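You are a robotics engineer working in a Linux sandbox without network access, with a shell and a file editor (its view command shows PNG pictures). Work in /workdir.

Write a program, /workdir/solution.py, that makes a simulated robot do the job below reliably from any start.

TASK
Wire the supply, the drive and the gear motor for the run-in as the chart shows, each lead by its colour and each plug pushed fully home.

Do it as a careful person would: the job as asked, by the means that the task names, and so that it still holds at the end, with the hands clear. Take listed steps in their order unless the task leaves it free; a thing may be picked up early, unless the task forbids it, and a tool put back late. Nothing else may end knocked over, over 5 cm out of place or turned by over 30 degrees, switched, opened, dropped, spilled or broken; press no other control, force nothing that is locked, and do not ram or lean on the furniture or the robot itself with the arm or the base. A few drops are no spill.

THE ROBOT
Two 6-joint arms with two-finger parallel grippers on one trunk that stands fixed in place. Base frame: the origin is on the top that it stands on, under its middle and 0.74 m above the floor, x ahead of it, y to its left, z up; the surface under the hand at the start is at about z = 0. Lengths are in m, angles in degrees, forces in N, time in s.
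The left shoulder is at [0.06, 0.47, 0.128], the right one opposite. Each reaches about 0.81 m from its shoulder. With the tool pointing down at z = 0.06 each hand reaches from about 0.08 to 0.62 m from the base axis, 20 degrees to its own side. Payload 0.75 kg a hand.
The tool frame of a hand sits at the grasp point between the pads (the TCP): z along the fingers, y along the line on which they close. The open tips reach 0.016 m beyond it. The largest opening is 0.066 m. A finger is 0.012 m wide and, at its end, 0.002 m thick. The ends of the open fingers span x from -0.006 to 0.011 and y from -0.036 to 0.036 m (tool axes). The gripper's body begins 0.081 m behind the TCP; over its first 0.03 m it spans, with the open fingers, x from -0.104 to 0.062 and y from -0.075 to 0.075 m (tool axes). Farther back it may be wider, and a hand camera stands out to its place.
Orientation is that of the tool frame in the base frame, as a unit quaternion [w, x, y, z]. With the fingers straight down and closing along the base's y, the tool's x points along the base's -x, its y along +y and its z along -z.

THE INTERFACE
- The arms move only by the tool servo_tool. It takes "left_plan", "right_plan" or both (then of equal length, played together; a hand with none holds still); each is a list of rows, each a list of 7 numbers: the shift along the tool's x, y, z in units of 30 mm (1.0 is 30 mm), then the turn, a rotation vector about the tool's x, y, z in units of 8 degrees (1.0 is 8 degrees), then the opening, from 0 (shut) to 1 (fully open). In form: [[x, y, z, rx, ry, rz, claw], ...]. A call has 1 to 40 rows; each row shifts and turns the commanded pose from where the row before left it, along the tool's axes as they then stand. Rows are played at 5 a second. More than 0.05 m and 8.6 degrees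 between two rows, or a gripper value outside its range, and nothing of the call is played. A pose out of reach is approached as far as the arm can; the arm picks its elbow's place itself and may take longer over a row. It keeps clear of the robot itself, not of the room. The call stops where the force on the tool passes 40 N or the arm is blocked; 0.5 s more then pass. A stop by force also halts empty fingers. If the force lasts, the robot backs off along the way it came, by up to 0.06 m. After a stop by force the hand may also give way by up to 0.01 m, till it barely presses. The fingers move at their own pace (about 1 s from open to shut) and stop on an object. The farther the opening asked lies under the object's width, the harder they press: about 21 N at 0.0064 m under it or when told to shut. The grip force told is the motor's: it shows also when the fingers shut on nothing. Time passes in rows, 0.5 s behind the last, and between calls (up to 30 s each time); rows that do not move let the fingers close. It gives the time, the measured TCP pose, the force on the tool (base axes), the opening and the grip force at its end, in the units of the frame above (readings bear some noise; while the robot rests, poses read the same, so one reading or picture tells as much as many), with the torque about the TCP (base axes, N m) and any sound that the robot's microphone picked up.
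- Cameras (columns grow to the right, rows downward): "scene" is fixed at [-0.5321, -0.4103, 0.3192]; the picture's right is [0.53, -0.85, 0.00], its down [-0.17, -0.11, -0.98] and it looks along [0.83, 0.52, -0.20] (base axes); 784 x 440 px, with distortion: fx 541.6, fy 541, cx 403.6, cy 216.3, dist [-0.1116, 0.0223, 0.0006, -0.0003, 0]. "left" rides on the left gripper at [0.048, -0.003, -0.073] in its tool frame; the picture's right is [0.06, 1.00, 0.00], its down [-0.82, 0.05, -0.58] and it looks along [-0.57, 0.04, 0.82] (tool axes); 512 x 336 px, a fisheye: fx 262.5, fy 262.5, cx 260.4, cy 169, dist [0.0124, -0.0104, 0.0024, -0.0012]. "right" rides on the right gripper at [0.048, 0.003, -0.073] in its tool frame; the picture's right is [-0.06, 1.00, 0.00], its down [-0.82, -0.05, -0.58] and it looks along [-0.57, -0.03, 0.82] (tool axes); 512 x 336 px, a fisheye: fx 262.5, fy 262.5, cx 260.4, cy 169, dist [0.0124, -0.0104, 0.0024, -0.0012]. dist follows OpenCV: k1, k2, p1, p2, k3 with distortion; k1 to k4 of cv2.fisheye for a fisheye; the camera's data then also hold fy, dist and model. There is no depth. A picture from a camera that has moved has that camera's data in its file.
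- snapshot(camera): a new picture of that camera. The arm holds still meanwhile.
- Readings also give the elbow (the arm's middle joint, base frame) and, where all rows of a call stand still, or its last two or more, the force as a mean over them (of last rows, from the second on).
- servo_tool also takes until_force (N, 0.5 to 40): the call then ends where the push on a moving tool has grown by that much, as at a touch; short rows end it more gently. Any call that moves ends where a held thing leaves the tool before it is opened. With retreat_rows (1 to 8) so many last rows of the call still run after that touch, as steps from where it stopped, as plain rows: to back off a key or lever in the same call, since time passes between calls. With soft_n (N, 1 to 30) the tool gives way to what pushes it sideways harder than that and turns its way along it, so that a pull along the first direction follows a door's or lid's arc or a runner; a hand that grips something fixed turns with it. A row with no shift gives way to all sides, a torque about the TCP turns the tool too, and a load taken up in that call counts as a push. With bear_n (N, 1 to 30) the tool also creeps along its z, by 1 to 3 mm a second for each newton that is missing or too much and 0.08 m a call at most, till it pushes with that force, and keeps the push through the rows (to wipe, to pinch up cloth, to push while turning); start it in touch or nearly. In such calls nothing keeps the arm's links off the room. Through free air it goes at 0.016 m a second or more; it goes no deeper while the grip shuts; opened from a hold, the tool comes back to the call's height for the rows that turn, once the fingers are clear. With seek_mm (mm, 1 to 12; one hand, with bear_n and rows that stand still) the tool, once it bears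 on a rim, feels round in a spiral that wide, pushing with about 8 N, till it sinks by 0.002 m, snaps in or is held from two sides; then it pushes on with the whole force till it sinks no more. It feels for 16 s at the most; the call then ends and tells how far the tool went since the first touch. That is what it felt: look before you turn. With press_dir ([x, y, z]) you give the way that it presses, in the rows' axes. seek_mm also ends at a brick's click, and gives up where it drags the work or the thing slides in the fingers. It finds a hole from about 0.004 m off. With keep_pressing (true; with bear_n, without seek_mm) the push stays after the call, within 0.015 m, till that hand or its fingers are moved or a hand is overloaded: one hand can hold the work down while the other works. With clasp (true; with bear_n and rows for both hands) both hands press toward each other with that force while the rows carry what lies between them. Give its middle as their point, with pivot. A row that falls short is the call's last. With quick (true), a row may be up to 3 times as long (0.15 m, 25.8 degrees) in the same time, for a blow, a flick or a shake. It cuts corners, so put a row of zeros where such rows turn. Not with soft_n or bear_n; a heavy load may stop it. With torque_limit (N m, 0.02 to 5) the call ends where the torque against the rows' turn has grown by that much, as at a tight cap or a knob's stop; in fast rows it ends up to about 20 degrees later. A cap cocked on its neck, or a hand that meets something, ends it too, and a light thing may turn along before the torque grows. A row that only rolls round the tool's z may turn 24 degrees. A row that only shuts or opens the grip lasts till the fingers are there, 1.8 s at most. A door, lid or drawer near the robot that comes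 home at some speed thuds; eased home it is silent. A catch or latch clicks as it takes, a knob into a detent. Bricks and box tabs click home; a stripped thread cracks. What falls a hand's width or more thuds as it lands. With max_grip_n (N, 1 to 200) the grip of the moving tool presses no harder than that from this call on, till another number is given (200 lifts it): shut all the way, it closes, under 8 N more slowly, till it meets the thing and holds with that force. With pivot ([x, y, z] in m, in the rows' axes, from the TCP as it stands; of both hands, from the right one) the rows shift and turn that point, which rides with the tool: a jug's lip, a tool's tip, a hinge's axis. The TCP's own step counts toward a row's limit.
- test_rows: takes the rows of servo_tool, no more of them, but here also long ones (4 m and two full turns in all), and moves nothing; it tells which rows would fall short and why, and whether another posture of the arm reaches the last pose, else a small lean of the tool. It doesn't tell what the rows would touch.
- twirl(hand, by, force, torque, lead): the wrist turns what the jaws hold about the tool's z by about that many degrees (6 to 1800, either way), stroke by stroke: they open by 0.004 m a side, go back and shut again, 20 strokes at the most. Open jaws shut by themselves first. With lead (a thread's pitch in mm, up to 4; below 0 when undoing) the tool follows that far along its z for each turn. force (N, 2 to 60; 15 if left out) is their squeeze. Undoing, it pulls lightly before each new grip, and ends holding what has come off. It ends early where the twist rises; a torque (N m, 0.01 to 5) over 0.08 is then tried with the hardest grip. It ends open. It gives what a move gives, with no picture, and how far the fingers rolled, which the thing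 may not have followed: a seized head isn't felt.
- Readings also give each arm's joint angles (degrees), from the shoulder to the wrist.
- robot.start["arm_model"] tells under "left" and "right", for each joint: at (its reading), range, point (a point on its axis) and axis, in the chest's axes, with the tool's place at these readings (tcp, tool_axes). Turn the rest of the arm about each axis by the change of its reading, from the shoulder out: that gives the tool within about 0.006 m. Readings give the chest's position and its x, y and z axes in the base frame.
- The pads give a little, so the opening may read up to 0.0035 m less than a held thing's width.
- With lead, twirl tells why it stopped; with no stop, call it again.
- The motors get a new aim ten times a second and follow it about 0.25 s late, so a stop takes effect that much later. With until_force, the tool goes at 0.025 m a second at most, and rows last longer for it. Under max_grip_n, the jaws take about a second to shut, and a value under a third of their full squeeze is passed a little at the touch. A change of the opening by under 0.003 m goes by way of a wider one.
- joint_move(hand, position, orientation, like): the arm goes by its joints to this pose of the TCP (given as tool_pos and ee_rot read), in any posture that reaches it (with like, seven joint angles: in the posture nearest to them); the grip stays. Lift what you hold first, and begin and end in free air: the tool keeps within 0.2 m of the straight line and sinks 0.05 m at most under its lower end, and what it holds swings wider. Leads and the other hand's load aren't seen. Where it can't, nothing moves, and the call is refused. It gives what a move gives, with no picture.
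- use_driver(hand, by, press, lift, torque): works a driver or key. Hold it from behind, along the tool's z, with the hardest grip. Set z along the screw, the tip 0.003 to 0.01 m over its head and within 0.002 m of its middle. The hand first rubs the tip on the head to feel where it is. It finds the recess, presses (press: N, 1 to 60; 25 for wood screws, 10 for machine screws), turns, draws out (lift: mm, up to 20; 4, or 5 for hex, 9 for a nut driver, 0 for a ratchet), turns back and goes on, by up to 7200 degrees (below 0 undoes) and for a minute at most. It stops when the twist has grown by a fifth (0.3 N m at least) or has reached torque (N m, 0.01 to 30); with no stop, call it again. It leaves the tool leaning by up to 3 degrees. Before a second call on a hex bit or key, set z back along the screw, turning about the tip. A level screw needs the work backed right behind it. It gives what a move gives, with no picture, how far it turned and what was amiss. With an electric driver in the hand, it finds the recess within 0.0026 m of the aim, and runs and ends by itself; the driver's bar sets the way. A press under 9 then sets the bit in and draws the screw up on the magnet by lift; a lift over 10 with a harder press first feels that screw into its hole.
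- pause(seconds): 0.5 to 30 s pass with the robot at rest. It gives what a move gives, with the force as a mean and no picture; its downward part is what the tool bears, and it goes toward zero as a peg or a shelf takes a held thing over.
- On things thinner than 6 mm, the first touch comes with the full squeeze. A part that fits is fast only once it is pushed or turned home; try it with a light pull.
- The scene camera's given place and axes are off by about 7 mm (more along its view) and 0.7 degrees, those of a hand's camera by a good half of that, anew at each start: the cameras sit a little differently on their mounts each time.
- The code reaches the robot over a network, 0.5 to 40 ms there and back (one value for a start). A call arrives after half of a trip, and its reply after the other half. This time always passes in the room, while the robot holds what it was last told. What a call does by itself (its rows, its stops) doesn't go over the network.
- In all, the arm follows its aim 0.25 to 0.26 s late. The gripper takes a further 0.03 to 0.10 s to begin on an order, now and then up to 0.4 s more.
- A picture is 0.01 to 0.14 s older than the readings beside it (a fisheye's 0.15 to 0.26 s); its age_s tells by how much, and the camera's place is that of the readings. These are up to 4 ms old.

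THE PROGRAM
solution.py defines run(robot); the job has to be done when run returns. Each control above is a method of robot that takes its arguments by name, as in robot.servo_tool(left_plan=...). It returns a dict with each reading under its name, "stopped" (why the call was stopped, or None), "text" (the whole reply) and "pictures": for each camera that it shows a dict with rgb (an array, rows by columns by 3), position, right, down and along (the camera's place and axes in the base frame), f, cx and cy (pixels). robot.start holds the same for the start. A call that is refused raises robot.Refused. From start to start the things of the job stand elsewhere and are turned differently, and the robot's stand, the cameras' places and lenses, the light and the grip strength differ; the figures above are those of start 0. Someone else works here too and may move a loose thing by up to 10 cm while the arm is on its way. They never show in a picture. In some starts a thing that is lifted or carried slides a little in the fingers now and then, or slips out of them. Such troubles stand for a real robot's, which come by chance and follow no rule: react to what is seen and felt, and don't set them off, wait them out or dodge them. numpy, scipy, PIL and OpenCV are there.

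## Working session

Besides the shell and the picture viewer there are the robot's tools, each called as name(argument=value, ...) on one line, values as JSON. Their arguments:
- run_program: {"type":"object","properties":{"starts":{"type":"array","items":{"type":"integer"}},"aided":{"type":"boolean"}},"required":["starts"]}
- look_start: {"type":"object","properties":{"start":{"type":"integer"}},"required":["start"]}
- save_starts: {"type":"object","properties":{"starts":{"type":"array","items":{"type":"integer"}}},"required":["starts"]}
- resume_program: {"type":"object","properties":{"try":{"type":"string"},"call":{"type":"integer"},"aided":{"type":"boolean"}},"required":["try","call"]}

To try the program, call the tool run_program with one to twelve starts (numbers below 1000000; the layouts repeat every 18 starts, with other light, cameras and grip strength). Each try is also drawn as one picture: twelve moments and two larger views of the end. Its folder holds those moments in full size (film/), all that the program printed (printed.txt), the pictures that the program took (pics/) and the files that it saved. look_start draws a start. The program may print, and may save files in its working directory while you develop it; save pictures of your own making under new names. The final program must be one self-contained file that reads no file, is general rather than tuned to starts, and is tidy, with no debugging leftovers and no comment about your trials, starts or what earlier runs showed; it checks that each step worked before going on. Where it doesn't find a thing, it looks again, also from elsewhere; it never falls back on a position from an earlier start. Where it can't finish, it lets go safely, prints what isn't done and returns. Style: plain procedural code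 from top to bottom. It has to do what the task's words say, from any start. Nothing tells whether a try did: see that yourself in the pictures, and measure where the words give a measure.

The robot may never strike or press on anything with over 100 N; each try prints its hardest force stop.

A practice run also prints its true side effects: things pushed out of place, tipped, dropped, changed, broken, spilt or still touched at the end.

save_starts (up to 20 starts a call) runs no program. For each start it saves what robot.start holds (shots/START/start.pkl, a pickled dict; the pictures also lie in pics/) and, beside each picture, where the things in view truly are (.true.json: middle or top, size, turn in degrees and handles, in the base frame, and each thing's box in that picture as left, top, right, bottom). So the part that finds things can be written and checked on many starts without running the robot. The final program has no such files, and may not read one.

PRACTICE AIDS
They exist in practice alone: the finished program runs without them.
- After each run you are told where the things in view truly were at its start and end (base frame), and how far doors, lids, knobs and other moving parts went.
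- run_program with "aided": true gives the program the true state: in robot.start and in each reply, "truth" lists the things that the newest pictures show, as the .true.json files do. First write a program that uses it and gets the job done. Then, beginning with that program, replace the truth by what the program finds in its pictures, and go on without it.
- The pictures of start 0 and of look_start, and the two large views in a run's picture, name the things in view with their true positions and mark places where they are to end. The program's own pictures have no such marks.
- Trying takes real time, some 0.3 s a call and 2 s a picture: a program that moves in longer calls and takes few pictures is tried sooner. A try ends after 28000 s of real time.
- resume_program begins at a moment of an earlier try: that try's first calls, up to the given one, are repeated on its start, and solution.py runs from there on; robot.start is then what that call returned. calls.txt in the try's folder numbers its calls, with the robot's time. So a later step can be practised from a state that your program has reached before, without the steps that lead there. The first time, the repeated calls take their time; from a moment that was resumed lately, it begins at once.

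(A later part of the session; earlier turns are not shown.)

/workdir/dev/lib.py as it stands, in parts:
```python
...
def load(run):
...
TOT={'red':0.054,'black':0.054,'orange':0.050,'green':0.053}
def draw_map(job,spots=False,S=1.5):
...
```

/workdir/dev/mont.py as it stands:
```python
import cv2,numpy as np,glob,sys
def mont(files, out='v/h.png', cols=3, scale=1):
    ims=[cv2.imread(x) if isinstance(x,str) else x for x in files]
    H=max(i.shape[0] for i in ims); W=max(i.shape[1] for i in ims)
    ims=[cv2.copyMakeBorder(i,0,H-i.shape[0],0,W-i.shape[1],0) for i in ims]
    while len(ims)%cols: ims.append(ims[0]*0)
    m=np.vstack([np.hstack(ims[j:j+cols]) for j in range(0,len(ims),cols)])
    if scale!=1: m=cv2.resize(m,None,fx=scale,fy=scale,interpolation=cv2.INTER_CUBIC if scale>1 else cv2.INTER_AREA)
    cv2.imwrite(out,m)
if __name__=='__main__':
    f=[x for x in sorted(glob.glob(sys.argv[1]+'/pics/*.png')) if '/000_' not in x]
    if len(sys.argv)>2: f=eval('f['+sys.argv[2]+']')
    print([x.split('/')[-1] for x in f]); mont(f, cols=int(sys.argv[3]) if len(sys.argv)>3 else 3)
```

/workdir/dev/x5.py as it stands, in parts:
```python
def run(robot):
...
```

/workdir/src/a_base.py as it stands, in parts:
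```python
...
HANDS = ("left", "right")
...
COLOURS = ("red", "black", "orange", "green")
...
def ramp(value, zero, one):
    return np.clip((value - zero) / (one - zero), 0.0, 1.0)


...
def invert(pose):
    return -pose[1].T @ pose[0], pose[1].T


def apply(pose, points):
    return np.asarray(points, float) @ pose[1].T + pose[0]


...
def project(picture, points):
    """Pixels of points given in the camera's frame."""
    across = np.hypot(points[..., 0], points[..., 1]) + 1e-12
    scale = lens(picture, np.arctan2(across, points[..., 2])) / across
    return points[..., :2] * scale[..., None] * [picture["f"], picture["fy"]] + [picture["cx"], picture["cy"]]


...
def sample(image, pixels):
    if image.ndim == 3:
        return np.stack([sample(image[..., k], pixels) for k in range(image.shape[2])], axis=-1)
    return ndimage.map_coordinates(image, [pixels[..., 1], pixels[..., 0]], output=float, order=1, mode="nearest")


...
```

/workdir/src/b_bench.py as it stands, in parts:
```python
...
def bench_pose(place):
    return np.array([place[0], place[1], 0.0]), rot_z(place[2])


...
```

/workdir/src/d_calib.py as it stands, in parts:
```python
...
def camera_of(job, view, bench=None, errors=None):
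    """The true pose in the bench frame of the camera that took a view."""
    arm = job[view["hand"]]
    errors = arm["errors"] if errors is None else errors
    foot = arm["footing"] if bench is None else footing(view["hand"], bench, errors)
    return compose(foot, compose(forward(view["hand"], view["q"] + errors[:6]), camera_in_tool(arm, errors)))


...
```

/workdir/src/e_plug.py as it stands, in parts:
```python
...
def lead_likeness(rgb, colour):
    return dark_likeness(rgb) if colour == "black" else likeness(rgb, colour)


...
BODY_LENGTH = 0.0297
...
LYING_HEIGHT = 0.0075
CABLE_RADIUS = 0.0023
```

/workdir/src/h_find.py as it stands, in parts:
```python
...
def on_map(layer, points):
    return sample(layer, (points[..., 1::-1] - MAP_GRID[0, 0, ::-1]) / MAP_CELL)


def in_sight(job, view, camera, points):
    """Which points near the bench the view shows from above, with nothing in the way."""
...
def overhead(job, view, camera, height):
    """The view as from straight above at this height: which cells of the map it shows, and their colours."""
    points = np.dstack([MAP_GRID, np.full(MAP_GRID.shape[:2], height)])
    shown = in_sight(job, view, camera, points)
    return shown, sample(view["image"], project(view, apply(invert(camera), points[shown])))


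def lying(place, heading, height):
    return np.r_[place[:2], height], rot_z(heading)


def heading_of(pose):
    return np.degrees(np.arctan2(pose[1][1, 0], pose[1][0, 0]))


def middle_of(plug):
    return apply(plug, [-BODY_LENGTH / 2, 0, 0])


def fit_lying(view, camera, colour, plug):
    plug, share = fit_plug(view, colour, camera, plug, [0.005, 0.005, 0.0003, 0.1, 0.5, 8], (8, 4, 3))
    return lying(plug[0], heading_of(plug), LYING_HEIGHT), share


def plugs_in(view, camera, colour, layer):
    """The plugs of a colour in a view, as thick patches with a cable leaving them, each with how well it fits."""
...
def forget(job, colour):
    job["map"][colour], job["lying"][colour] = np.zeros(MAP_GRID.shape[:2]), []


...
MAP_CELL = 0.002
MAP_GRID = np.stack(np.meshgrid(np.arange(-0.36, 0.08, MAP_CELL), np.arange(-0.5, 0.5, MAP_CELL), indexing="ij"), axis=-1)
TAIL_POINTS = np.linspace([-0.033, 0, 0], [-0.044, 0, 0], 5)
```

```bash
cd /workdir; cat src/h_find.py src/j_insert.py; cat dev/xlib.py dev/hook.py; cat /tmp/a.py
```

```text
# ---------------------------------------------------------------- finding the leads

def on_map(layer, points):
    return sample(layer, (points[..., 1::-1] - MAP_GRID[0, 0, ::-1]) / MAP_CELL)


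def in_sight(job, view, camera, points):
    """Which points near the bench the view shows from above, with nothing in the way."""
    seen = apply(invert(camera), points)
    pixels, sight = project(view, seen), camera[0] - points
    shown = inside(view, pixels, 2) & (unit(seen)[..., 2] > 0.3) & (unit(sight)[..., 2] > 0.5)
    shown[shown] = sample(view["open"], pixels[shown]) > 2
    for rise in (0.0, 0.018, 0.036, 0.046, 0.07, 0.095, 0.14):
        between = points[shown] + sight[shown] * np.minimum(rise / sight[shown][:, 2:], 1)
        shown[shown] = ((box_distance(between, standing_boxes(job)) > 0.002)
                        & (stand_distance(apply(bench_pose(job["bench"]), between)) > 0.002))
    return shown


def overhead(job, view, camera, height):
    """The view as from straight above at this height: which cells of the map it shows, and their colours."""
    points = np.dstack([MAP_GRID, np.full(MAP_GRID.shape[:2], height)])
    shown = in_sight(job, view, camera, points)
    return shown, sample(view["image"], project(view, apply(invert(camera), points[shown])))


def lying(place, heading, height):
    return np.r_[place[:2], height], rot_z(heading)


def heading_of(pose):
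    return np.degrees(np.arctan2(pose[1][1, 0], pose[1][0, 0]))


def middle_of(plug):
    return apply(plug, [-BODY_LENGTH / 2, 0, 0])


def fit_lying(view, camera, colour, plug):
    plug, share = fit_plug(view, colour, camera, plug, [0.005, 0.005, 0.0003, 0.1, 0.5, 8], (8, 4, 3))
    return lying(plug[0], heading_of(plug), LYING_HEIGHT), share


def plugs_in(view, camera, colour, layer):
    """The plugs of a colour in a view, as thick patches with a cable leaving them, each with how well it fits."""
    mask = cv2.morphologyEx((layer > 0.5).astype(np.uint8), cv2.MORPH_CLOSE, np.ones((3, 3)))
    thickness = ndimage.gaussian_filter(cv2.distanceTransform(mask, cv2.DIST_L2, 5), 1.0) * MAP_CELL
    peaks = (thickness == ndimage.maximum_filter(thickness, 15)) & (thickness > 0.0052) & (thickness < 0.016)
    headings, plugs = np.arange(0, 360, 5), []
    ways = np.c_[np.cos(np.radians(headings)), np.sin(np.radians(headings))]
    for peak, thick in list(zip(MAP_GRID[peaks], thickness[peaks]))[:8]:
        middle = MAP_GRID[(np.linalg.norm(MAP_GRID - peak, axis=-1) < 0.016) & (thickness > 0.65 * thick)].mean(axis=0)
        tails = on_map(layer, middle - ways[:, None] * np.linspace(0.02, 0.034, 8)[:, None]).mean(axis=1)
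        tails = ndimage.gaussian_filter1d(tails, 1.0, mode="wrap")
        best = np.flatnonzero((tails == ndimage.maximum_filter1d(tails, 9, mode="wrap")) & (tails > max(0.25, 0.6 * tails.max())))
        fits = [fit_lying(view, camera, colour, lying(middle + ways[k] * BODY_LENGTH / 2, headings[k], LYING_HEIGHT))
                for k in best[:3]]
        fits = [(plug, share * ramp(on_map(layer, apply(plug, TAIL_POINTS)).mean(), 0.2, 0.6)) for plug, share in fits]
        plugs += sorted(fits, key=lambda fit: -fit[1])[:1]
    return [(plug, share) for plug, share in plugs if share > 0.5]


def notice(job, view):
    """Bring the map of the cables and the list of the lying plugs up to date with a view."""
    camera = camera_of(job, view)
    shown, colours = overhead(job, view, camera, CABLE_RADIUS)
    for colour in COLOURS:
        job["map"][colour][shown] = lead_likeness(colours, colour)
    shown, colours = overhead(job, view, camera, LYING_HEIGHT)
    for colour in COLOURS:
        layer = np.zeros(shown.shape)
        layer[shown] = lead_likeness(colours, colour)
        found = plugs_in(view, camera, colour, layer)
        for plug, share in job["lying"][colour]:
            body = apply(plug, np.linspace([-0.005, 0, 0], [-0.025, 0, 0], 5))
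            gone = on_map(shown * (1 - layer), body).mean() > 0.6
            if not gone and all(np.linalg.norm(middle_of(plug) - middle_of(new)) > 0.014 for new, _ in found):
                found.append((plug, share))
        job["lying"][colour] = sorted(found, key=lambda fit: -fit[1])


def forget(job, colour):
    job["map"][colour], job["lying"][colour] = np.zeros(MAP_GRID.shape[:2]), []


def cable_spots(job, colour):
    """Poses on straight, bare stretches of a cable, each with how clear it lies."""
    layers = job["map"]
    crowd = np.max([layers[each] for each in COLOURS], axis=0)
    offsets = np.stack(np.meshgrid(*[np.arange(-7, 8) * MAP_CELL] * 2, indexing="ij"), axis=-1)
    scores = []
    for heading in range(0, 180, 10):
        along, across = np.moveaxis(abs(offsets @ rot_z(heading)[:2, :2]), -1, 0)
        line = ramp(along, 0.012, 0.01) * ramp(across, 0.002, 0.0)
        flanks = ramp(along, 0.009, 0.007) * ramp(abs(across - 0.009), 0.003, 0.002)
        scores.append(cv2.filter2D(layers[colour], -1, line / line.sum()) - 1.5 * cv2.filter2D(crowd, -1, flanks / flanks.sum()))
    score, headings, spots = np.max(scores, axis=0), 10 * np.argmax(scores, axis=0), []
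    while score.max() > 0.35:
        cell = np.unravel_index(np.argmax(score), score.shape)
        spots.append((lying(MAP_GRID[cell], headings[cell], CABLE_RADIUS), score[cell]))
        score[max(cell[0] - 4, 0):cell[0] + 5, max(cell[1] - 4, 0):cell[1] + 5] = 0
    return spots


def crowding(job, colour, points):
    """How much of these places the other leads cover."""
    return np.max([on_map(job["map"][other], points) for other in COLOURS if other != colour], axis=0).mean()


MAP_CELL = 0.002
MAP_GRID = np.stack(np.meshgrid(np.arange(-0.36, 0.08, MAP_CELL), np.arange(-0.5, 0.5, MAP_CELL), indexing="ij"), axis=-1)
TAIL_POINTS = np.linspace([-0.033, 0, 0], [-0.044, 0, 0], 5)


# ---------------------------------------------------------------- plugging in

def sharp_camera(job, view):
    """The camera's pose, set right by the discs that the view shows."""
    discs = disc_edges(view, camera_of(job, view), 8)
    if not discs:
        return camera_of(job, view)

    def residual(x):
        misses = disc_misses(view, camera_of(job, dict(view, q=view["q"] + x)), discs)
        return (misses + job[view["hand"]]["errors"][17]) / EDGE_NOISE

    return camera_of(job, dict(view, q=view["q"] + least_squares(residual, np.zeros(6), np.zeros(6), np.full(6, 0.1))))


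def aim_pose(colour, name, held, roll, gap):
    """The tool's pose that has the held plug square before a socket, the pin's tip this far from the face."""
    return compose((socket_place(name) - [gap + PIN_LENGTH[colour], 0, 0], rot_x(roll)), invert(held))


def line_up(job, hand, pose, tip):
    """Creep up to a pose until the tip is in line with its place there."""
    for back in (0.004, 0.002, 0.001, 0.0, 0.0, 0.0):
        if not follow(job, hand, [job[hand]["q"] + nudge_for(job, hand, moved(pose, [-back, 0, 0]), tip)], learn=0.35):
            return
        miss = apply(tool(job, hand), tip) - apply(pose, tip)
        if back < 0.002 and np.linalg.norm(miss[1:]) < 0.0004:
            return


def push_home(job, hand, pose, tip):
    """Push the tip in from its pose at the face, as long as it advances; gives how deep it went and if it snapped."""
    job["heard"], depth = "", -1.0
    for step, command in enumerate(np.arange(0.002, 0.045, 0.003)):
        free = slide(job, hand, moved(pose, [command, 0, 0]), learn=0.0)
        last, depth = depth, (apply(tool(job, hand), tip) - apply(pose, tip))[0]
        note('   push', round(command * 1000), ((apply(tool(job, hand), tip) - apply(pose, tip)) * 1000).round(1), job[hand]["force"])
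        if "snap" in job["heard"]:
            return depth, True
        on_face = depth < 0.0025 and command - depth > 0.005 and depth - last < 0.0008
        if not free or on_face or job[hand]["force"][0] < -28:
            break
    return depth, False

FINGERTIPS = np.array([[-0.002, 0.0, 0.0152], [0.0085, 0.0, 0.0162]])
PAD = np.array([0.003, 0.0, 0.0105])
TOT = {'red': 0.054, 'black': 0.054, 'orange': 0.050, 'green': 0.053}
note = print
def grip_pose(plug, pitch, roll, opening=0.02, back=0.015):
    axes = plug[1] @ rot_x(roll) @ tool_axes(0, pitch)
    place = apply(plug, [-back, 0, 0]) - axes @ PAD
    tips = np.vstack([FINGERTIPS + [0, s * opening / 2, 0] for s in (1, -1)])
    up = plug[1] @ rot_x(roll)[:, 2]
    return place + up / up[2] * max(0, 0.001 - apply((place, axes), tips)[:, 2].min()), axes

def show(name, pose):
    print(name, (pose[0] * 1000).round(1), Rotation.from_matrix(pose[1]).as_euler('ZYX', degrees=True).round(1))

def true_plug(job, colour, k):
    tb = invert(bench_pose(job['bench']))
    ts = sorted([t for t in job['robot'].start['truth'] if t['name'] == colour + ' plug'], key=lambda t: -t['centre'][1])
    t, o = ts[k], ts[1 - k]
    R = max((rot_z(t['yaw'] + f) for f in (90, -90)), key=lambda R: R[:, 0] @ (np.array(t['centre']) - o['centre']))
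    c = apply(tb, t['centre']); c[2] = 0.0075; R = tb[1] @ R
    return c + R[:, 0] * (0.041 - TOT[colour] / 2), R

def pick(job, hand, colour, plug, pitch):
    roll = next(r for r in (0, 5, -5, 10, -10, 15, -15, 20, -20, 25, -25, 30, -30) if all(feasible(job, hand, moved(grip_pose(plug, pitch, r), [0, 0, h]), 0.03, 0.005) is not None for h in (0, 0.05)))
    grip = grip_pose(plug, pitch, roll)
    print('roll', roll, 'go', go(job, hand, joints_for(job, hand, moved(grip, [0, 0, 0.05])), 0.036, 0.005))
    for h in (0.022, 0.005):
        v = look(job, hand)
        plug, share = fit_plug(v, colour, camera_of(job, v), plug, [.005, .005, .0003, .1, .1, 5], (10, 5, 3)); show('fit %.2f' % share, plug)
        plug = (np.r_[plug[0][:2], 0.0075], rot_z(np.degrees(np.arctan2(plug[1][1, 0], plug[1][0, 0]))))
        grip = grip_pose(plug, pitch, roll)
        slide(job, hand, moved(grip, [0, 0, h]), 0.03)
    slide(job, hand, grip)
    print('  down', ((tool(job, hand)[0] - grip[0]) * 1000).round(1))
    send(job, hand, [], 0.0, rest=5)
    place, axes = tool(job, hand); n = axes[:, 1]; flat = unit(n * [1, 1, 0])
    middle = apply(plug, [-0.015, 0, 0]); middle = middle - flat * (n @ (middle - place)) / (n @ flat)
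    along = np.cross(flat, [0, 0, 1])
    held = compose(invert((place, axes)), (middle + 0.015 * along, np.c_[along, n, np.cross(along, n)]))
    show('held prior', compose((np.zeros(3), tool_axes(0)), held)); print(job[hand]['opening'], LAST['reply'][hand + '_grasp_force'])
    slide(job, hand, moved(grip, [0, 0, 0.06]), rest=2)
    return held

def in_hand(job, view, colour, held, spread=(.002, .001, .001, .1, 4, 2)):
    fit, share = fit_plug(view, colour, camera_in_tool(job[view['hand']]), held, spread, (6, 3, 3))
    show('held %.2f' % share, compose((np.zeros(3), tool_axes(0)), fit))
    return fit

def plug_in(job, hand, colour, name, held):
    in_hand(job, look(job, hand), colour, held)
    print('go', go(job, hand, joints_for(job, hand, aim_pose(colour, name, held, 0, 0.03)), None, 0.005))
    slide(job, hand, aim_pose(colour, name, held, 0, 0.014))
    checkpoint(job, held=held)
    v = look(job, hand); fit = in_hand(job, v, colour, held); tip = apply(fit, [PIN_LENGTH[colour], 0, 0])
    true = compose(sharp_camera(job, v), invert(camera_in_tool(job[hand])))
    off = apply(tool(job, hand), tip) - apply(true, tip); print('off', off * 1000)
    for o in ((0, 0), (0, 1.2), (0, -1.2), (1.2, 0), (-1.2, 0)):
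        pose = moved(aim_pose(colour, name, fit, 0, 0), off + np.r_[0, o] / 1000)
        line_up(job, hand, moved(pose, [-0.002, 0, 0]), tip)
        depth, home = push_home(job, hand, pose, tip)
        if home: break
        look(job, hand)
        slide(job, hand, moved(pose, [-0.008, 0, 0]), learn=0)
    follow(job, hand, [job[hand]['q']], learn=0)
    send(job, hand, [], 0.028, rest=3)
    slide(job, hand, moved(tool(job, hand), [-0.015, 0, 0.05]))
    look(job, hand)
    job['plugged'].append(name)


# ---- dev only
import pickle, time, traceback
np.set_printoptions(precision=4, suppress=True, linewidth=200)
LOG = []
LAST = {}
class Proxy:
    def __init__(s, robot):
        s.r = robot; s.start = robot.start; s.Refused = robot.Refused; s.n = 0
    def __getattr__(s, name):
        f = getattr(s.r, name)
        def call(**kw):
            s.n += 1
            r = f(**kw)
            if r.get('truth'): LAST['truth'] = r['truth']
            if 'time' in r: LAST['time'] = r['time']
            if name != 'snapshot':
                LAST['reply'] = r
                if name != 'test_rows': LAST['moved'] = s.n
                LOG.append(('call', s.n, name, kw, {k: v for k, v in r.items() if k not in ('pictures', 'truth')}))
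                odd = [k for k in r if 'reach' in k or 'sound' in k or 'hear' in k]
                if r.get('stopped') or odd: print('   !! call', s.n, r.get('stopped'), [(k, r[k]) for k in odd])
            LAST['n'] = s.n
            return r
        return call
_look = look
def state(job):
    return {'bench': job['bench'].copy(), 'rough bench': job['rough bench'], 'plugged': list(job['plugged']), 'views': [],
            **{h: {k: (v.copy() if isinstance(v, np.ndarray) else v) for k, v in job[h].items() if k != 'fingers'} for h in HANDS}}
def look(job, hand):
    LAST['truth'] = None
    v = _look(job, hand)
    v['n'] = LAST['n']
    LOG.append(('view', LAST['n'], v, state(job), LAST['truth']))
    LAST['job'] = job
    return v
def checkpoint(job, **extra):
    st = state(job); st.update(extra)
    for h in HANDS: st[h]['fingers'] = bool(job[h]['fingers'])
    n = LAST['moved'] + LAST.get('n0', 0)
    pickle.dump(st, open('check%d.pkl' % n, 'wb')); print('checkpoint', n)
def restore(robot, run, n):
    job = pickle.load(open('/workdir/runs/%s/check%d.pkl' % (run, n), 'rb')); job['robot'] = robot; LAST['n0'] = n; job['heard'] = ''
    take_reading(job, robot.start)
    return job
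def dump():
    out = [(e[0], e[1], {k: x for k, x in e[2].items() if k not in ('image', 'open')}, *e[3:]) if e[0] == 'view' else e for e in LOG]
    if 'job' in LAST: out.append(('end', LAST['n'], state(LAST['job'])))
    pickle.dump(out, open('log.pkl', 'wb'))
_run = run
def run(robot):
    t = time.process_time()
    try:
        _run(Proxy(robot))
    except Exception:
        print(traceback.format_exc()[-1500:])
    finally:
        dump(); print('cpu %.0f s, robot time %s, calls %s' % (time.process_time() - t, LAST.get('time'), LAST.get('n')))
import sys; sys.path.insert(0,'/workdir/dev')
from lib import *
ims=[]
for name in ('009_start0','009_start3','009_start5',0,1,2):
    job=pickle.load(open(f'dev/cal_{name}.pkl','rb')); tb=invert(bench_pose(job['bench'])); job['map']={}; job['lying']={}
    for c in COLOURS: forget(job,c)
    t=time.time()
    for v in job['views']: notice(job,v)
    print(name,round(time.time()-t,1),{c:len(job['lying'][c]) for c in COLOURS})
    ims.append(draw_map(job,True))
mont(ims,cols=2)
```

```bash
cd /workdir; cat dev/lib.py; export OMP_NUM_THREADS=1 OPENBLAS_NUM_THREADS=1; sed -i "s/job\['map'\]={};/job['plugged']=[]; job['map']={};/" /tmp/a.py; python3 /tmp/a.py
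```

```text
import sys,pickle,time,glob,json
sys.path.insert(0,'/workdir/dev')
from mont import mont
exec(''.join(open(f).read() for f in sorted(glob.glob('/workdir/src/*.py'))))
np.set_printoptions(precision=3,suppress=True,linewidth=200)
def load(run):
    L=pickle.load(open(f'/workdir/runs/{run}/log.pkl','rb'))
    V=[]
    for e in L:
        if e[0]=='view':
            v=e[2]; v['image']=v['rgb'].astype(np.float32); v['job']=e[3]; v['truth']=e[4]; V.append(v)
    job=L[-1][2] if L[-1][0]=='end' else None
    if job:
        for h in HANDS: job[h]['fingers']=None
    return job,V,[e for e in L if e[0]=='call']
def crop(v,c,w,h=None,size=500,gain=1.0):
    h=h or w; S=size/(2*w); o=np.array(c,float)-[w,h]
    im=cv2.warpAffine(np.clip(v['rgb'][...,::-1]*float(gain),0,255).astype(np.uint8),np.array([[S,0,-o[0]*S],[0,S,-o[1]*S]]),(size,int(size*h/w)),flags=cv2.INTER_CUBIC)
    def dots(P,col,r=1):
        for p in np.atleast_2d(P): cv2.circle(im,tuple(np.round((p-o)*S).astype(int).tolist()),r,col,-1)
    return im,dots
def label(im,t): cv2.putText(im,str(t),(5,20),0,0.6,(0,255,255),2); return im
def recal(job,V):
    """redo the start-up calibration on logged views"""
    job['bench']=job['rough bench'].copy(); job['views']=[]
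    for h in HANDS: job[h]['errors']=np.zeros(18); job[h]['fingers']=None
    assume_bench(job,job['rough bench'])
    for h in HANDS:
        vs=[]
        for v in V:
            if v['hand']!=h: continue
            known=sum(len(w['discs']) for w in vs)>=6
            v['open']=finger_distance(job,v); v['discs']=disc_edges(v,camera_of(job,v),16 if known else 45); vs.append(v); job['views'].append(v)
            if 2<len(vs)<9: job[h]['fingers']=finger_edges(job,vs)
            if len(vs)<9: calibrate(job)
        for v in vs: v['open']=finger_distance(job,v); v['discs']=disc_edges(v,camera_of(job,v),6)
        calibrate(job)
def wobbled(job,v,s=0.3):
    if not v['discs']: return np.zeros(6)
    return least_squares(lambda w: disc_misses(v,camera_of(job,dict(v,q=v['q']+w)),v['discs'])/0.4+job[v['hand']]['errors'][17]/0.4,np.zeros(6),np.zeros(6),np.full(6,s))
def aims(job0,C,hand):
    """commanded joint angles after each call, from a known command"""
    pose=forward(hand,job0[hand]['aim']); out=[]; job={h:{} for h in HANDS}
    for c in C:
        if c[2]=='servo_tool' and hand+'_plan' in c[3]:
            for r in c[3][hand+'_plan']: pose=compose(pose,(np.array(r[:3])*0.03,turn(np.array(r[3:6])*8)))
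            take_reading(job,c[4]); out.append((c[1],inverse(hand,pose),job[hand]['q'].copy(),c[4]))
    return out
TOT={'red':0.054,'black':0.054,'orange':0.050,'green':0.053}
def draw_map(job,spots=False,S=1.5):
    im=np.full(MAP_GRID.shape[:2]+(3,),235.)
    BG={'red':(0,0,220),'black':(0,0,0),'orange':(0,140,255),'green':(0,160,0)}
    for c in COLOURS: a=job['map'][c][...,None]; im=im*(1-a)+a*BG[c]
    im=cv2.resize(im[::-1,::-1].astype(np.uint8),None,fx=S,fy=S); H,W=im.shape[:2]
    P=lambda p:(int(W-1-(p[1]-MAP_GRID[0,0,1])/MAP_CELL*S),int(H-1-(p[0]-MAP_GRID[0,0,0])/MAP_CELL*S))
    for b in BOXES: cv2.rectangle(im,P(b[0]),P(b[1]),(150,150,150))
    for c in COLOURS:
        for p,s in job['lying'][c]: cv2.arrowedLine(im,P(middle_of(p)),P(apply(p,[0.02,0,0])),(255,0,255),1,tipLength=0.3); cv2.putText(im,'%s%d'%(c[0],s*100),P(apply(p,[0.02,0,0])),0,0.4,(255,0,0))
        if spots:
            for p,s in cable_spots(job,c): cv2.line(im,P(apply(p,[0,.005,0])),P(apply(p,[0,-.005,0])),(255,200,0))
    return im
009_start0 16.8 {'red': 2, 'black': 4, 'orange': 2, 'green': 2}
009_start3 14.9 {'red': 3, 'black': 5, 'orange': 2, 'green': 5}
009_start5 14.8 {'red': 2, 'black': 5, 'orange': 3, 'green': 2}
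0 35.1 {'red': 5, 'black': 9, 'orange': 2, 'green': 2}
1 39.5 {'red': 2, 'black': 4, 'orange': 2, 'green': 2}
2 38.2 {'red': 3, 'black': 3, 'orange': 2, 'green': 2}
```

View /workdir/v/h.png

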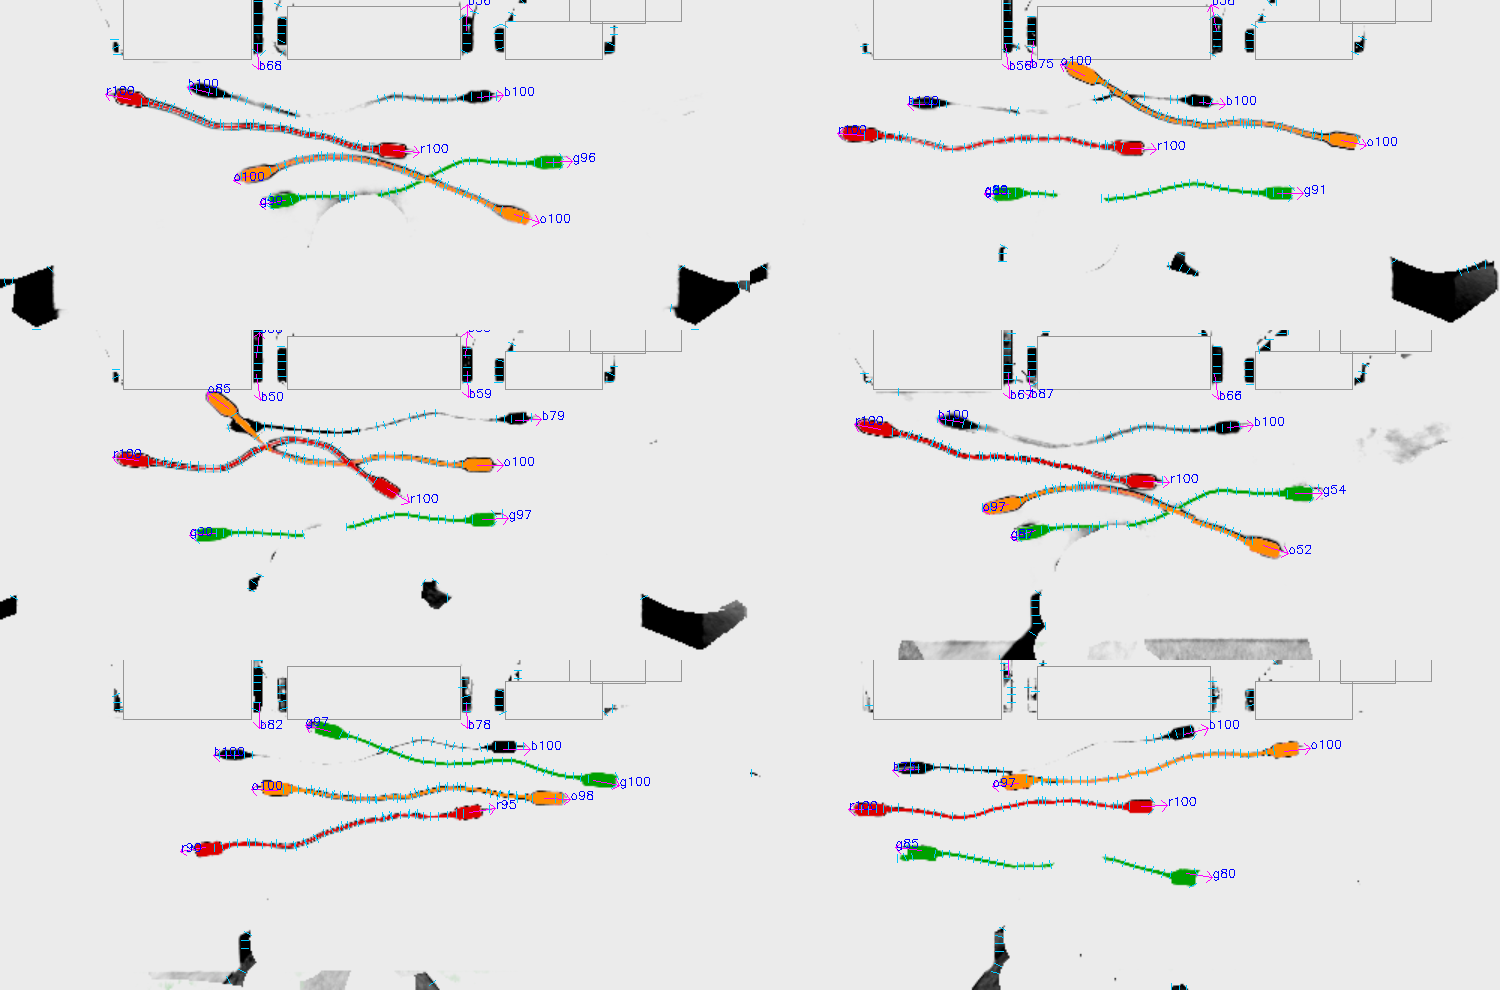

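```bash
cd /workdir; export OMP_NUM_THREADS=1 OPENBLAS_NUM_THREADS=1; cat > /tmp/b.py <<'E'
import sys; sys.path.insert(0,'/workdir/dev')
from lib import *
ims=[]
for name in ('009_start0','009_start3',1,2):
    job=pickle.load(open(f'dev/cal_{name}.pkl','rb')); job['plugged']=[]
    for v in (job['views'][1],job['views'][7]):
        shown,col=overhead(job,v,camera_of(job,v),CABLE_RADIUS)
        im=np.zeros(shown.shape+(3,)); im[shown]=col
        im=im[::-1,::-1][30:150,130:330]
        ims.append(cv2.resize(im[...,::-1].astype(np.uint8),None,fx=3.5,fy=3.5,interpolation=cv2.INTER_CUBIC))
mont(ims,cols=2)
E
python3 /tmp/b.py
```

```text
(no output)
```

View /workdir/v/h.png

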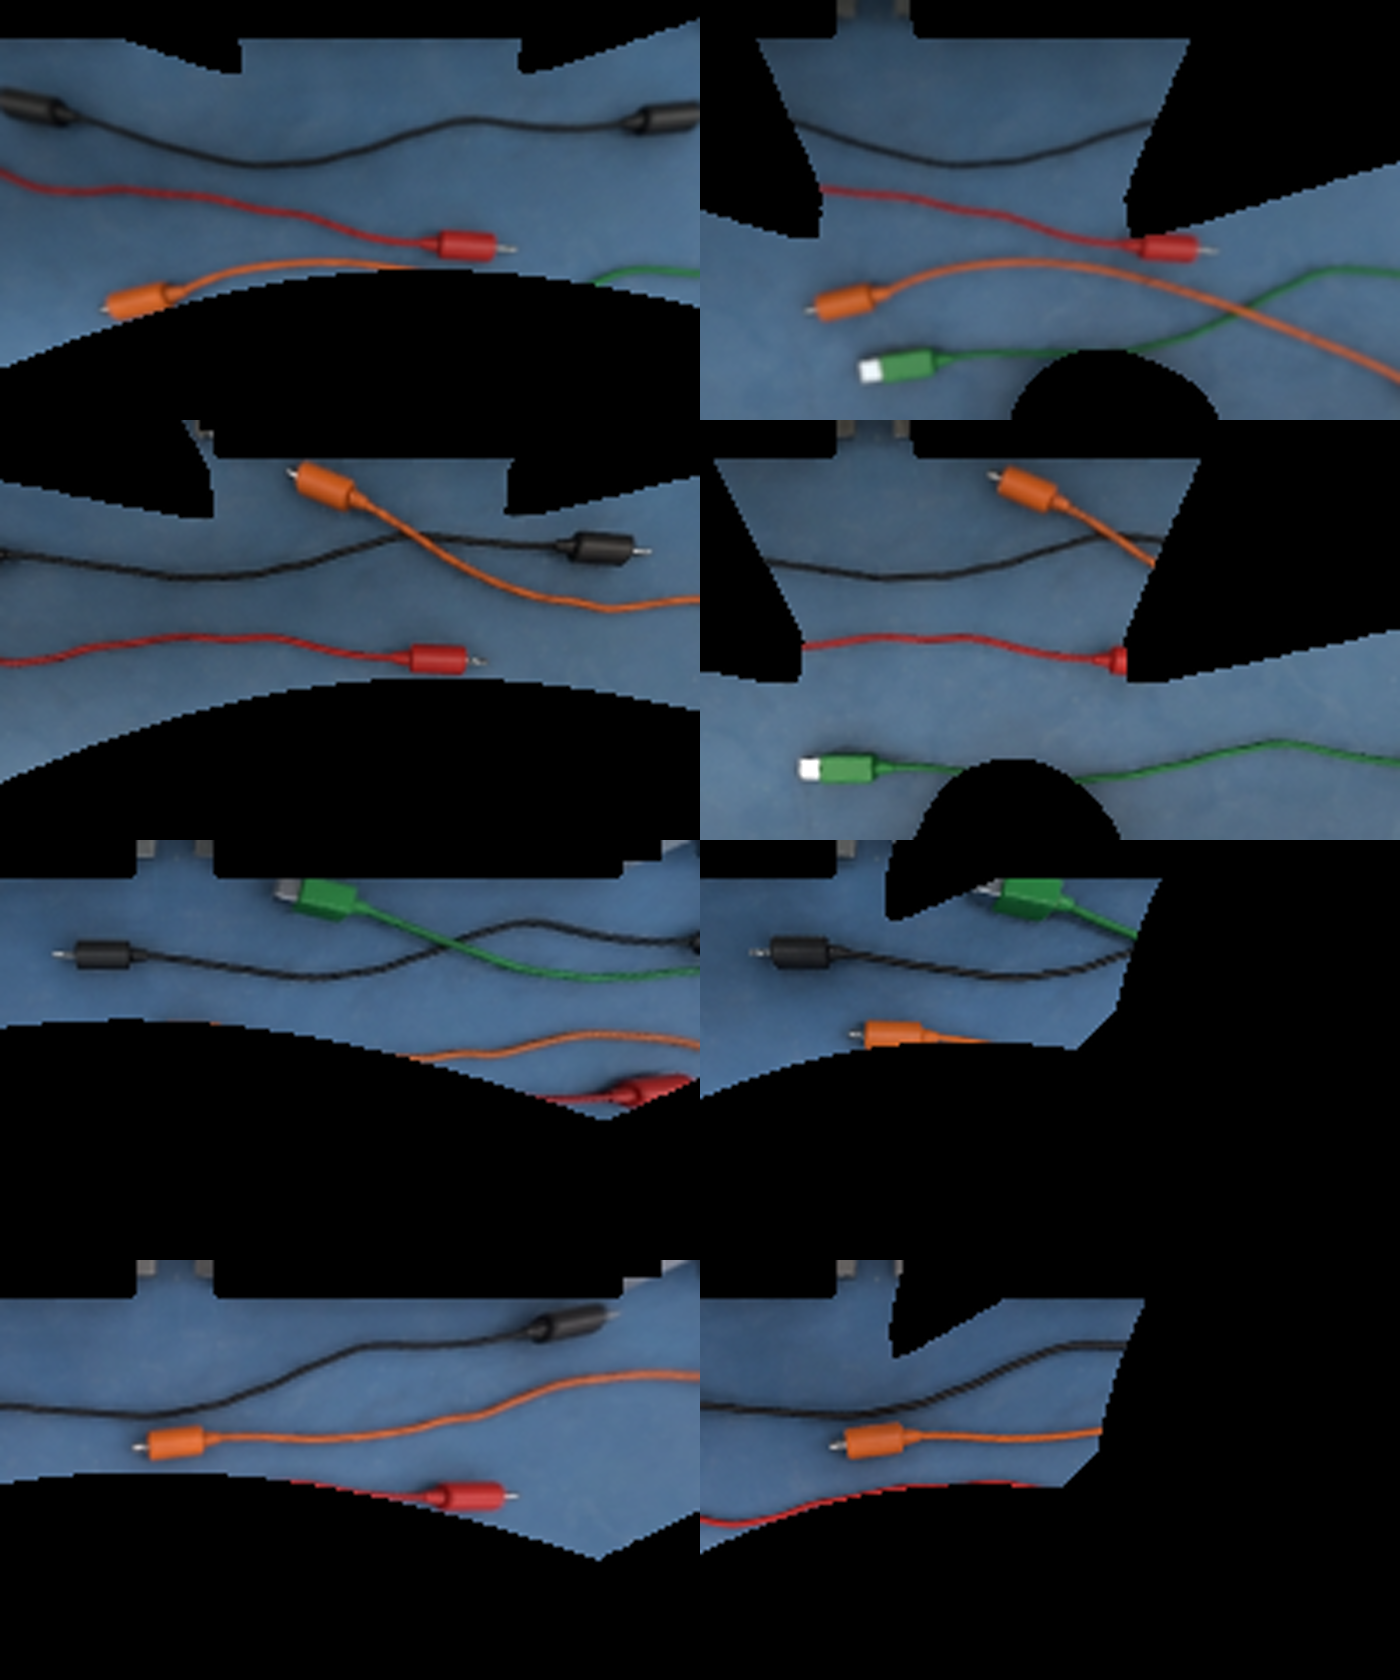

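```bash
cd /workdir; export OMP_NUM_THREADS=1 OPENBLAS_NUM_THREADS=1; python3 - <<'E'
import re
s=open('src/h_find.py').read()
a=s.index('def overhead'); b=s.index('def lying')
s=s[:a]+'''def overhead(job, view, camera, height):
    """The view as from straight above at this height: which cells of the map it shows, and each lead's colour in them."""
    points = np.dstack([MAP_GRID, np.full(MAP_GRID.shape[:2], height)])
    shown, colours = in_sight(job, view, camera, points), np.zeros(points.shape)
    colours[shown] = sample(view["image"], project(view, apply(invert(camera), points[shown])))
    layers = {colour: lead_likeness(colours, colour) * shown for colour in COLOURS}
    value = colours.max(axis=-1)
    dark_line = ramp(value / (ndimage.grey_closing(value, 6) + 1), 0.8, 0.64) * ndimage.minimum_filter(shown, 5)
    coloured = ndimage.maximum_filter(np.max([layers[colour] for colour in COLOURS if colour != "black"], axis=0), 4)
    layers["black"] = np.maximum(layers["black"], dark_line) * (1 - ramp(coloured, 0.1, 0.5))
    return shown, layers


'''+s[b:]
a=s.index('def plugs_in'); b=s.index('def forget')
s=s[:a]+'''def plugs_in(view, camera, colour, layer):
    """The plugs of a colour in a view, as thick patches with a cable leaving them, each with how well it fits."""
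    mask = cv2.morphologyEx((layer > 0.5).astype(np.uint8), cv2.MORPH_CLOSE, np.ones((3, 3)))
    thickness = ndimage.gaussian_filter(cv2.distanceTransform(mask, cv2.DIST_L2, 5), 1.0) * MAP_CELL
    thickness[ndimage.maximum_filter(thickness, 21) > 0.016] = 0
    headings, plugs = np.arange(0, 360, 5), []
    ways = np.c_[np.cos(np.radians(headings)), np.sin(np.radians(headings))]
    for _ in range(5):
        peak, thick = MAP_GRID.reshape(-1, 2)[thickness.argmax()], thickness.max()
        if thick < 0.0052:
            break
        middle = MAP_GRID[(np.linalg.norm(MAP_GRID - peak, axis=-1) < 0.022) & (thickness > 0.65 * thick)].mean(axis=0)
        thickness[np.minimum(*np.linalg.norm([MAP_GRID - middle, MAP_GRID - peak], axis=-1)) < 0.02] = 0
        tails = on_map(layer, middle - ways[:, None] * np.linspace(0.02, 0.034, 8)[:, None]).mean(axis=1)
        tails = ndimage.gaussian_filter1d(tails, 1.0, mode="wrap")
        best = np.flatnonzero((tails == ndimage.maximum_filter1d(tails, 9, mode="wrap")) & (tails > max(0.25, 0.6 * tails.max())))
        fits = [fit_lying(view, camera, colour, lying(middle + ways[k] * BODY_LENGTH / 2, headings[k], LYING_HEIGHT))
                for k in best[:3]]
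        plugs += [(plug, share * ramp(on_map(layer, apply(plug, TAIL_POINTS)).mean(), 0.2, 0.6)) for plug, share in fits]
    return distinct([(plug, share) for plug, share in plugs if share > 0.5])


def distinct(plugs):
    """Of the plugs that share a place, the one that fits best; the best come first."""
    kept = []
    for plug, share in sorted(plugs, key=lambda fit: -fit[1]):
        if all(np.linalg.norm(middle_of(plug) - middle_of(other)) > 0.018 for other, _ in kept):
            kept.append((plug, share))
    return kept


def notice(job, view):
    """Bring the map of the cables and the list of the lying plugs up to date with a view."""
    camera = camera_of(job, view)
    shown, layers = overhead(job, view, camera, CABLE_RADIUS)
    for colour in COLOURS:
        job["map"][colour][shown] = layers[colour][shown]
    shown, layers = overhead(job, view, camera, LYING_HEIGHT)
    for colour in (colour for colour in COLOURS if open_sockets(job, colour)):
        still = [(plug, share * 0.9) for plug, share in job["lying"][colour]
                 if on_map(shown * (1 - layers[colour]), apply(plug, BODY_POINTS)).mean() < 0.5]
        job["lying"][colour] = distinct(plugs_in(view, camera, colour, layers[colour]) + still)


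def open_sockets(job, colour):
    return [name for name in job["chart"][colour] if name not in job["plugged"]]


'''+s[b:]
s=s.replace("np.arange(-0.36, 0.08, MAP_CELL)","np.arange(-0.34, 0.008, MAP_CELL)")
s+='BODY_POINTS = np.linspace([-0.005, -0.004, 0], [-0.025, 0.004, 0], 5)\n'
open('src/h_find.py','w').write(s)
E
cat > /tmp/a.py <<'E'
import sys; sys.path.insert(0,'/workdir/dev')
from lib import *
ims=[]
for name in ('009_start0','009_start3','009_start5',0,1,2):
    job=pickle.load(open(f'dev/cal_{name}.pkl','rb')); tb=invert(bench_pose(job['bench'])); job['plugged']=[]; job['map']={}; job['lying']={}
    job['chart']={c:['x'] for c in COLOURS}
    for c in COLOURS: forget(job,c)
    t=time.time()
    vs=[v for h in HANDS for v in [w for w in job['views'] if w['hand']==h][:8]]
    for v in vs: notice(job,v)
    print(name,round(time.time()-t,1),{c:len(job['lying'][c]) for c in COLOURS})
    ims.append(draw_map(job,True))
mont(ims,cols=2)
E
python3 /tmp/a.py
```

```text
009_start0 16.2 {'red': 2, 'black': 2, 'orange': 2, 'green': 2}
009_start3 13.8 {'red': 2, 'black': 3, 'orange': 2, 'green': 2}
009_start5 10.8 {'red': 2, 'black': 2, 'orange': 2, 'green': 2}
0 7.7 {'red': 2, 'black': 2, 'orange': 0, 'green': 1}
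1 7.1 {'red': 1, 'black': 2, 'orange': 2, 'green': 2}
2 7.1 {'red': 2, 'black': 2, 'orange': 2, 'green': 0}
```

View /workdir/v/h.png

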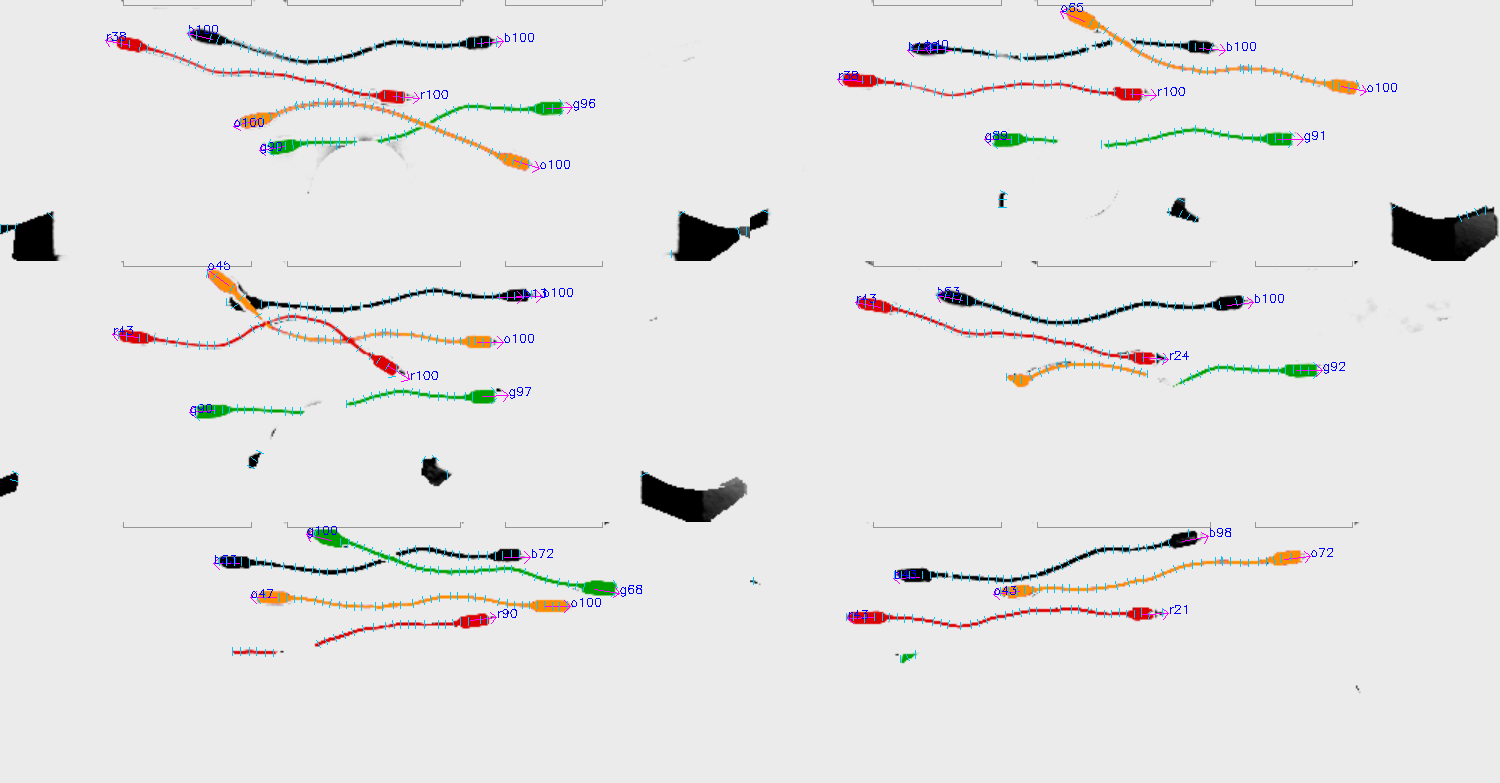

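```bash
cd /workdir; export OMP_NUM_THREADS=1 OPENBLAS_NUM_THREADS=1; python3 - <<'E'
s=open('src/h_find.py').read()
s=s.replace("middle_of(other)) > 0.018","middle_of(other)) > 0.035")
s=s.replace("still = [(plug, share * 0.9) for plug, share in job[\"lying\"][colour]\n","still = [(plug, share * (1 - 0.3 * on_map(1.0 * shown, apply(plug, BODY_POINTS)).min())) for plug, share in job[\"lying\"][colour]\n")
open('src/h_find.py','w').write(s)
E
cat > /tmp/a.py <<'E'
import sys; sys.path.insert(0,'/workdir/dev')
from lib import *
import cProfile
def main():
  for name in ('009_start0','009_start3','009_start5'):
    job=pickle.load(open(f'dev/cal_{name}.pkl','rb')); tb=invert(bench_pose(job['bench'])); job['plugged']=[]; job['map']={}; job['lying']={}
    job['chart']={c:['x'] for c in COLOURS}
    T={}
    for v in job['views']:
        for t in v['truth'] or []:
            if 'plug' in t['name']: T[(t['name'],round(t['centre'][1],2))]=t
    for i,v in enumerate(job['views']):
        for c in COLOURS: forget(job,c)
        notice(job,v); out=[]
        for c in COLOURS:
            for p,s in job['lying'][c]:
                ctr=apply(p,[TOT[c]/2-0.041,0,0])
                t=min((t for t in T.values() if t['name'].startswith(c)),key=lambda t:np.linalg.norm(apply(tb,t['centre'])-ctr))
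                d=(apply(tb,t['centre'])-ctr)*1000
                out.append('%s%d(%.0f,%.0f,%.0f)'%(c[0],s*100,d[0],d[1],(heading_of(p)+job['bench'][2]-t['yaw'])%180-90))
        print(name,i,' '.join(out))
cProfile.run('main()','/tmp/prof')
import pstats; pstats.Stats('/tmp/prof').sort_stats('cumtime').print_stats(14)
E
python3 /tmp/a.py | cut -c1-170
```

```text
009_start0 0 r100(1,2,0) r100(-1,-1,0) b100(1,1,0) b100(-1,-1,0) o100(1,1,9)
009_start0 1 r100(-1,-2,0) r100(1,1,0) b100(1,0,0) b97(-1,-3,1) o67(0,-0,9) g85(-1,-2,1)
009_start0 2 b100(1,0,0)
009_start0 3 b100(1,-0,1) b100(-1,-2,0)
009_start0 4 r100(1,1,1) b100(1,0,1) o100(1,-0,9)
009_start0 5 r100(0,1,1) b98(1,-0,-0)
009_start0 6 r100(1,1,0) r100(-1,-2,0) b100(1,0,-0) o92(-0,4,11) g94(-0,5,3)
009_start0 7 r100(-0,-2,0) o100(1,0,9) o100(-1,-2,-9) g95(1,1,1) g94(-0,-3,1)
009_start0 8 r97(-1,-3,0) b100(-1,-2,0) o60(0,0,9) g97(-0,-2,-1) g79(-1,3,4)
009_start0 9 r100(-1,-2,0) b100(2,0,1) b97(-1,-3,1) g89(-1,-3,0)
009_start0 10 b100(-1,-2,0)
009_start0 11 b95(-1,-3,1)
009_start0 12 b98(-1,-2,0) o100(-2,-2,-9)
009_start0 13 b91(-1,-2,1)
009_start0 14 r92(-0,-2,0) o100(-1,-2,-8) g95(-0,-2,0)
009_start0 15 r100(-1,-2,0) b100(-1,-2,0) b100(1,-1,1) o100(-0,0,10) o100(-1,-2,-8) g96(-0,-2,0) g90(-1,2,3)
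009_start3 0 r100(3,4,-1) r100(6,1,-0) b100(7,3,0) b100(3,4,-0)
009_start3 1 r100(6,1,-0) b100(4,4,-0) b95(8,2,0) o100(5,4,1)
009_start3 2 b96(8,4,0) o98(6,6,2)
009_start3 3 b96(7,2,0) o100(5,4,1)
009_start3 4 b100(4,4,0) o100(6,4,1) g85(5,3,-2)
009_start3 5 r98(3,3,-0) b100(3,4,0)
009_start3 6 r100(6,2,-0) r100(3,3,-1) b100(3,4,0) g97(6,6,2)
009_start3 7 o97(6,4,1) g97(7,1,-0) g86(8,0,-7)
009_start3 8 r97(6,1,-0) b100(7,2,-0) o100(9,1,0) o100(6,4,0)
009_start3 9 r100(6,1,-0) b100(7,2,0) b76(4,29,-5) o100(8,3,0) o100(5,4,-0)
009_start3 10 b96(7,2,-0) o100(6,4,0)
009_start3 11 b98(7,2,0) o100(5,4,-0)
009_start3 12 b100(8,3,-0) g90(10,1,-2)
009_start3 13 b91(7,2,-1) o68(9,1,-0)
009_start3 14 r91(6,-0,0) o100(8,1,0) g100(8,-0,-1)
009_start3 15 r100(6,-0,-0) b100(8,2,-1) b100(4,5,-0) o100(9,2,-0) g91(9,1,-1) g89(6,3,0)
009_start5 0 r100(-1,-2,-2) r100(1,-1,0) b66(0,-29,-1) o100(-1,-2,6) o100(-0,-2,0)
009_start5 1 b96(0,-3,1) o97(-1,-3,1) o93(0,-3,-0)
009_start5 2 b51(0,-5,0) o96(-2,-2,6)
009_start5 3 o78(0,-5,-0)
009_start5 4 o86(-1,-3,1) g78(2,-2,2)
009_start5 5 r100(1,-2,0) o95(-4,-1,18)
009_start5 6 r100(-1,-2,-3) r100(1,-1,0) o100(-2,-1,9) g100(1,-0,1)
009_start5 7 r100(-1,-2,-1) r100(1,-2,0) o100(-0,-2,0) o95(0,-3,2) g89(2,-2,2) g82(1,-3,-2)
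009_start5 8 r97(-1,-4,1) b100(0,-3,-0) o100(-1,-4,0) o94(2,-7,-8)
009_start5 9 b97(0,-3,-0) o100(-1,-3,1) o85(1,-3,2)
009_start5 10 b98(-0,-3,0) o100(-1,-3,0)
009_start5 11 b95(-0,-3,0) o100(-1,-3,0)
009_start5 12 b96(0,-3,-0) o100(-1,-3,0) g87(1,-3,-1)
009_start5 13 b95(0,-3,1) o77(-1,-3,1)
009_start5 14 r96(-1,-3,1) b100(0,-3,-0) g97(1,-7,-1)
009_start5 15 r100(-1,-3,0) b100(-0,-3,-0) o100(-1,-3,0) g97(1,-3,0) g90(1,-1,1)
Mon Dec 21 20:56:12 2026    /tmp/prof

         1620033 function calls (1618246 primitive calls) in 37.110 seconds

   Ordered by: cumulative time
   List reduced from 247 to 14 due to restriction <14>

   ncalls  tottime  percall  cumtime  percall filename:lineno(function)
        1    0.000    0.000   37.110   37.110 {built-in method builtins.exec}
        1    0.006    0.006   37.109   37.109 <string>:1(<module>)
        1    0.022    0.022   37.104   37.104 /tmp/a.py:4(main)
       48    0.046    0.001   36.929    0.769 <string>:952(notice)
       96    0.291    0.003   27.844    0.290 <string>:891(overhead)
       96    2.500    0.026   24.749    0.258 <string>:878(in_sight)
    31951   11.715    0.000   11.715    0.000 {method 'reduce' of 'numpy.ufunc' objects}
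      672    4.413    0.007   11.636    0.017 <string>:687(box_distance)
      192    0.714    0.004    9.024    0.047 <string>:921(plugs_in)
      672    4.607    0.007    8.004    0.012 <string>:692(stand_distance)
      173    0.002    0.000    6.178    0.036 <string>:916(fit_lying)
      173    0.018    0.000    6.163    0.036 <string>:634(fit_plug)
     1658    0.012    0.000    4.800    0.003 {method 'max' of 'numpy.ndarray' objects}
```

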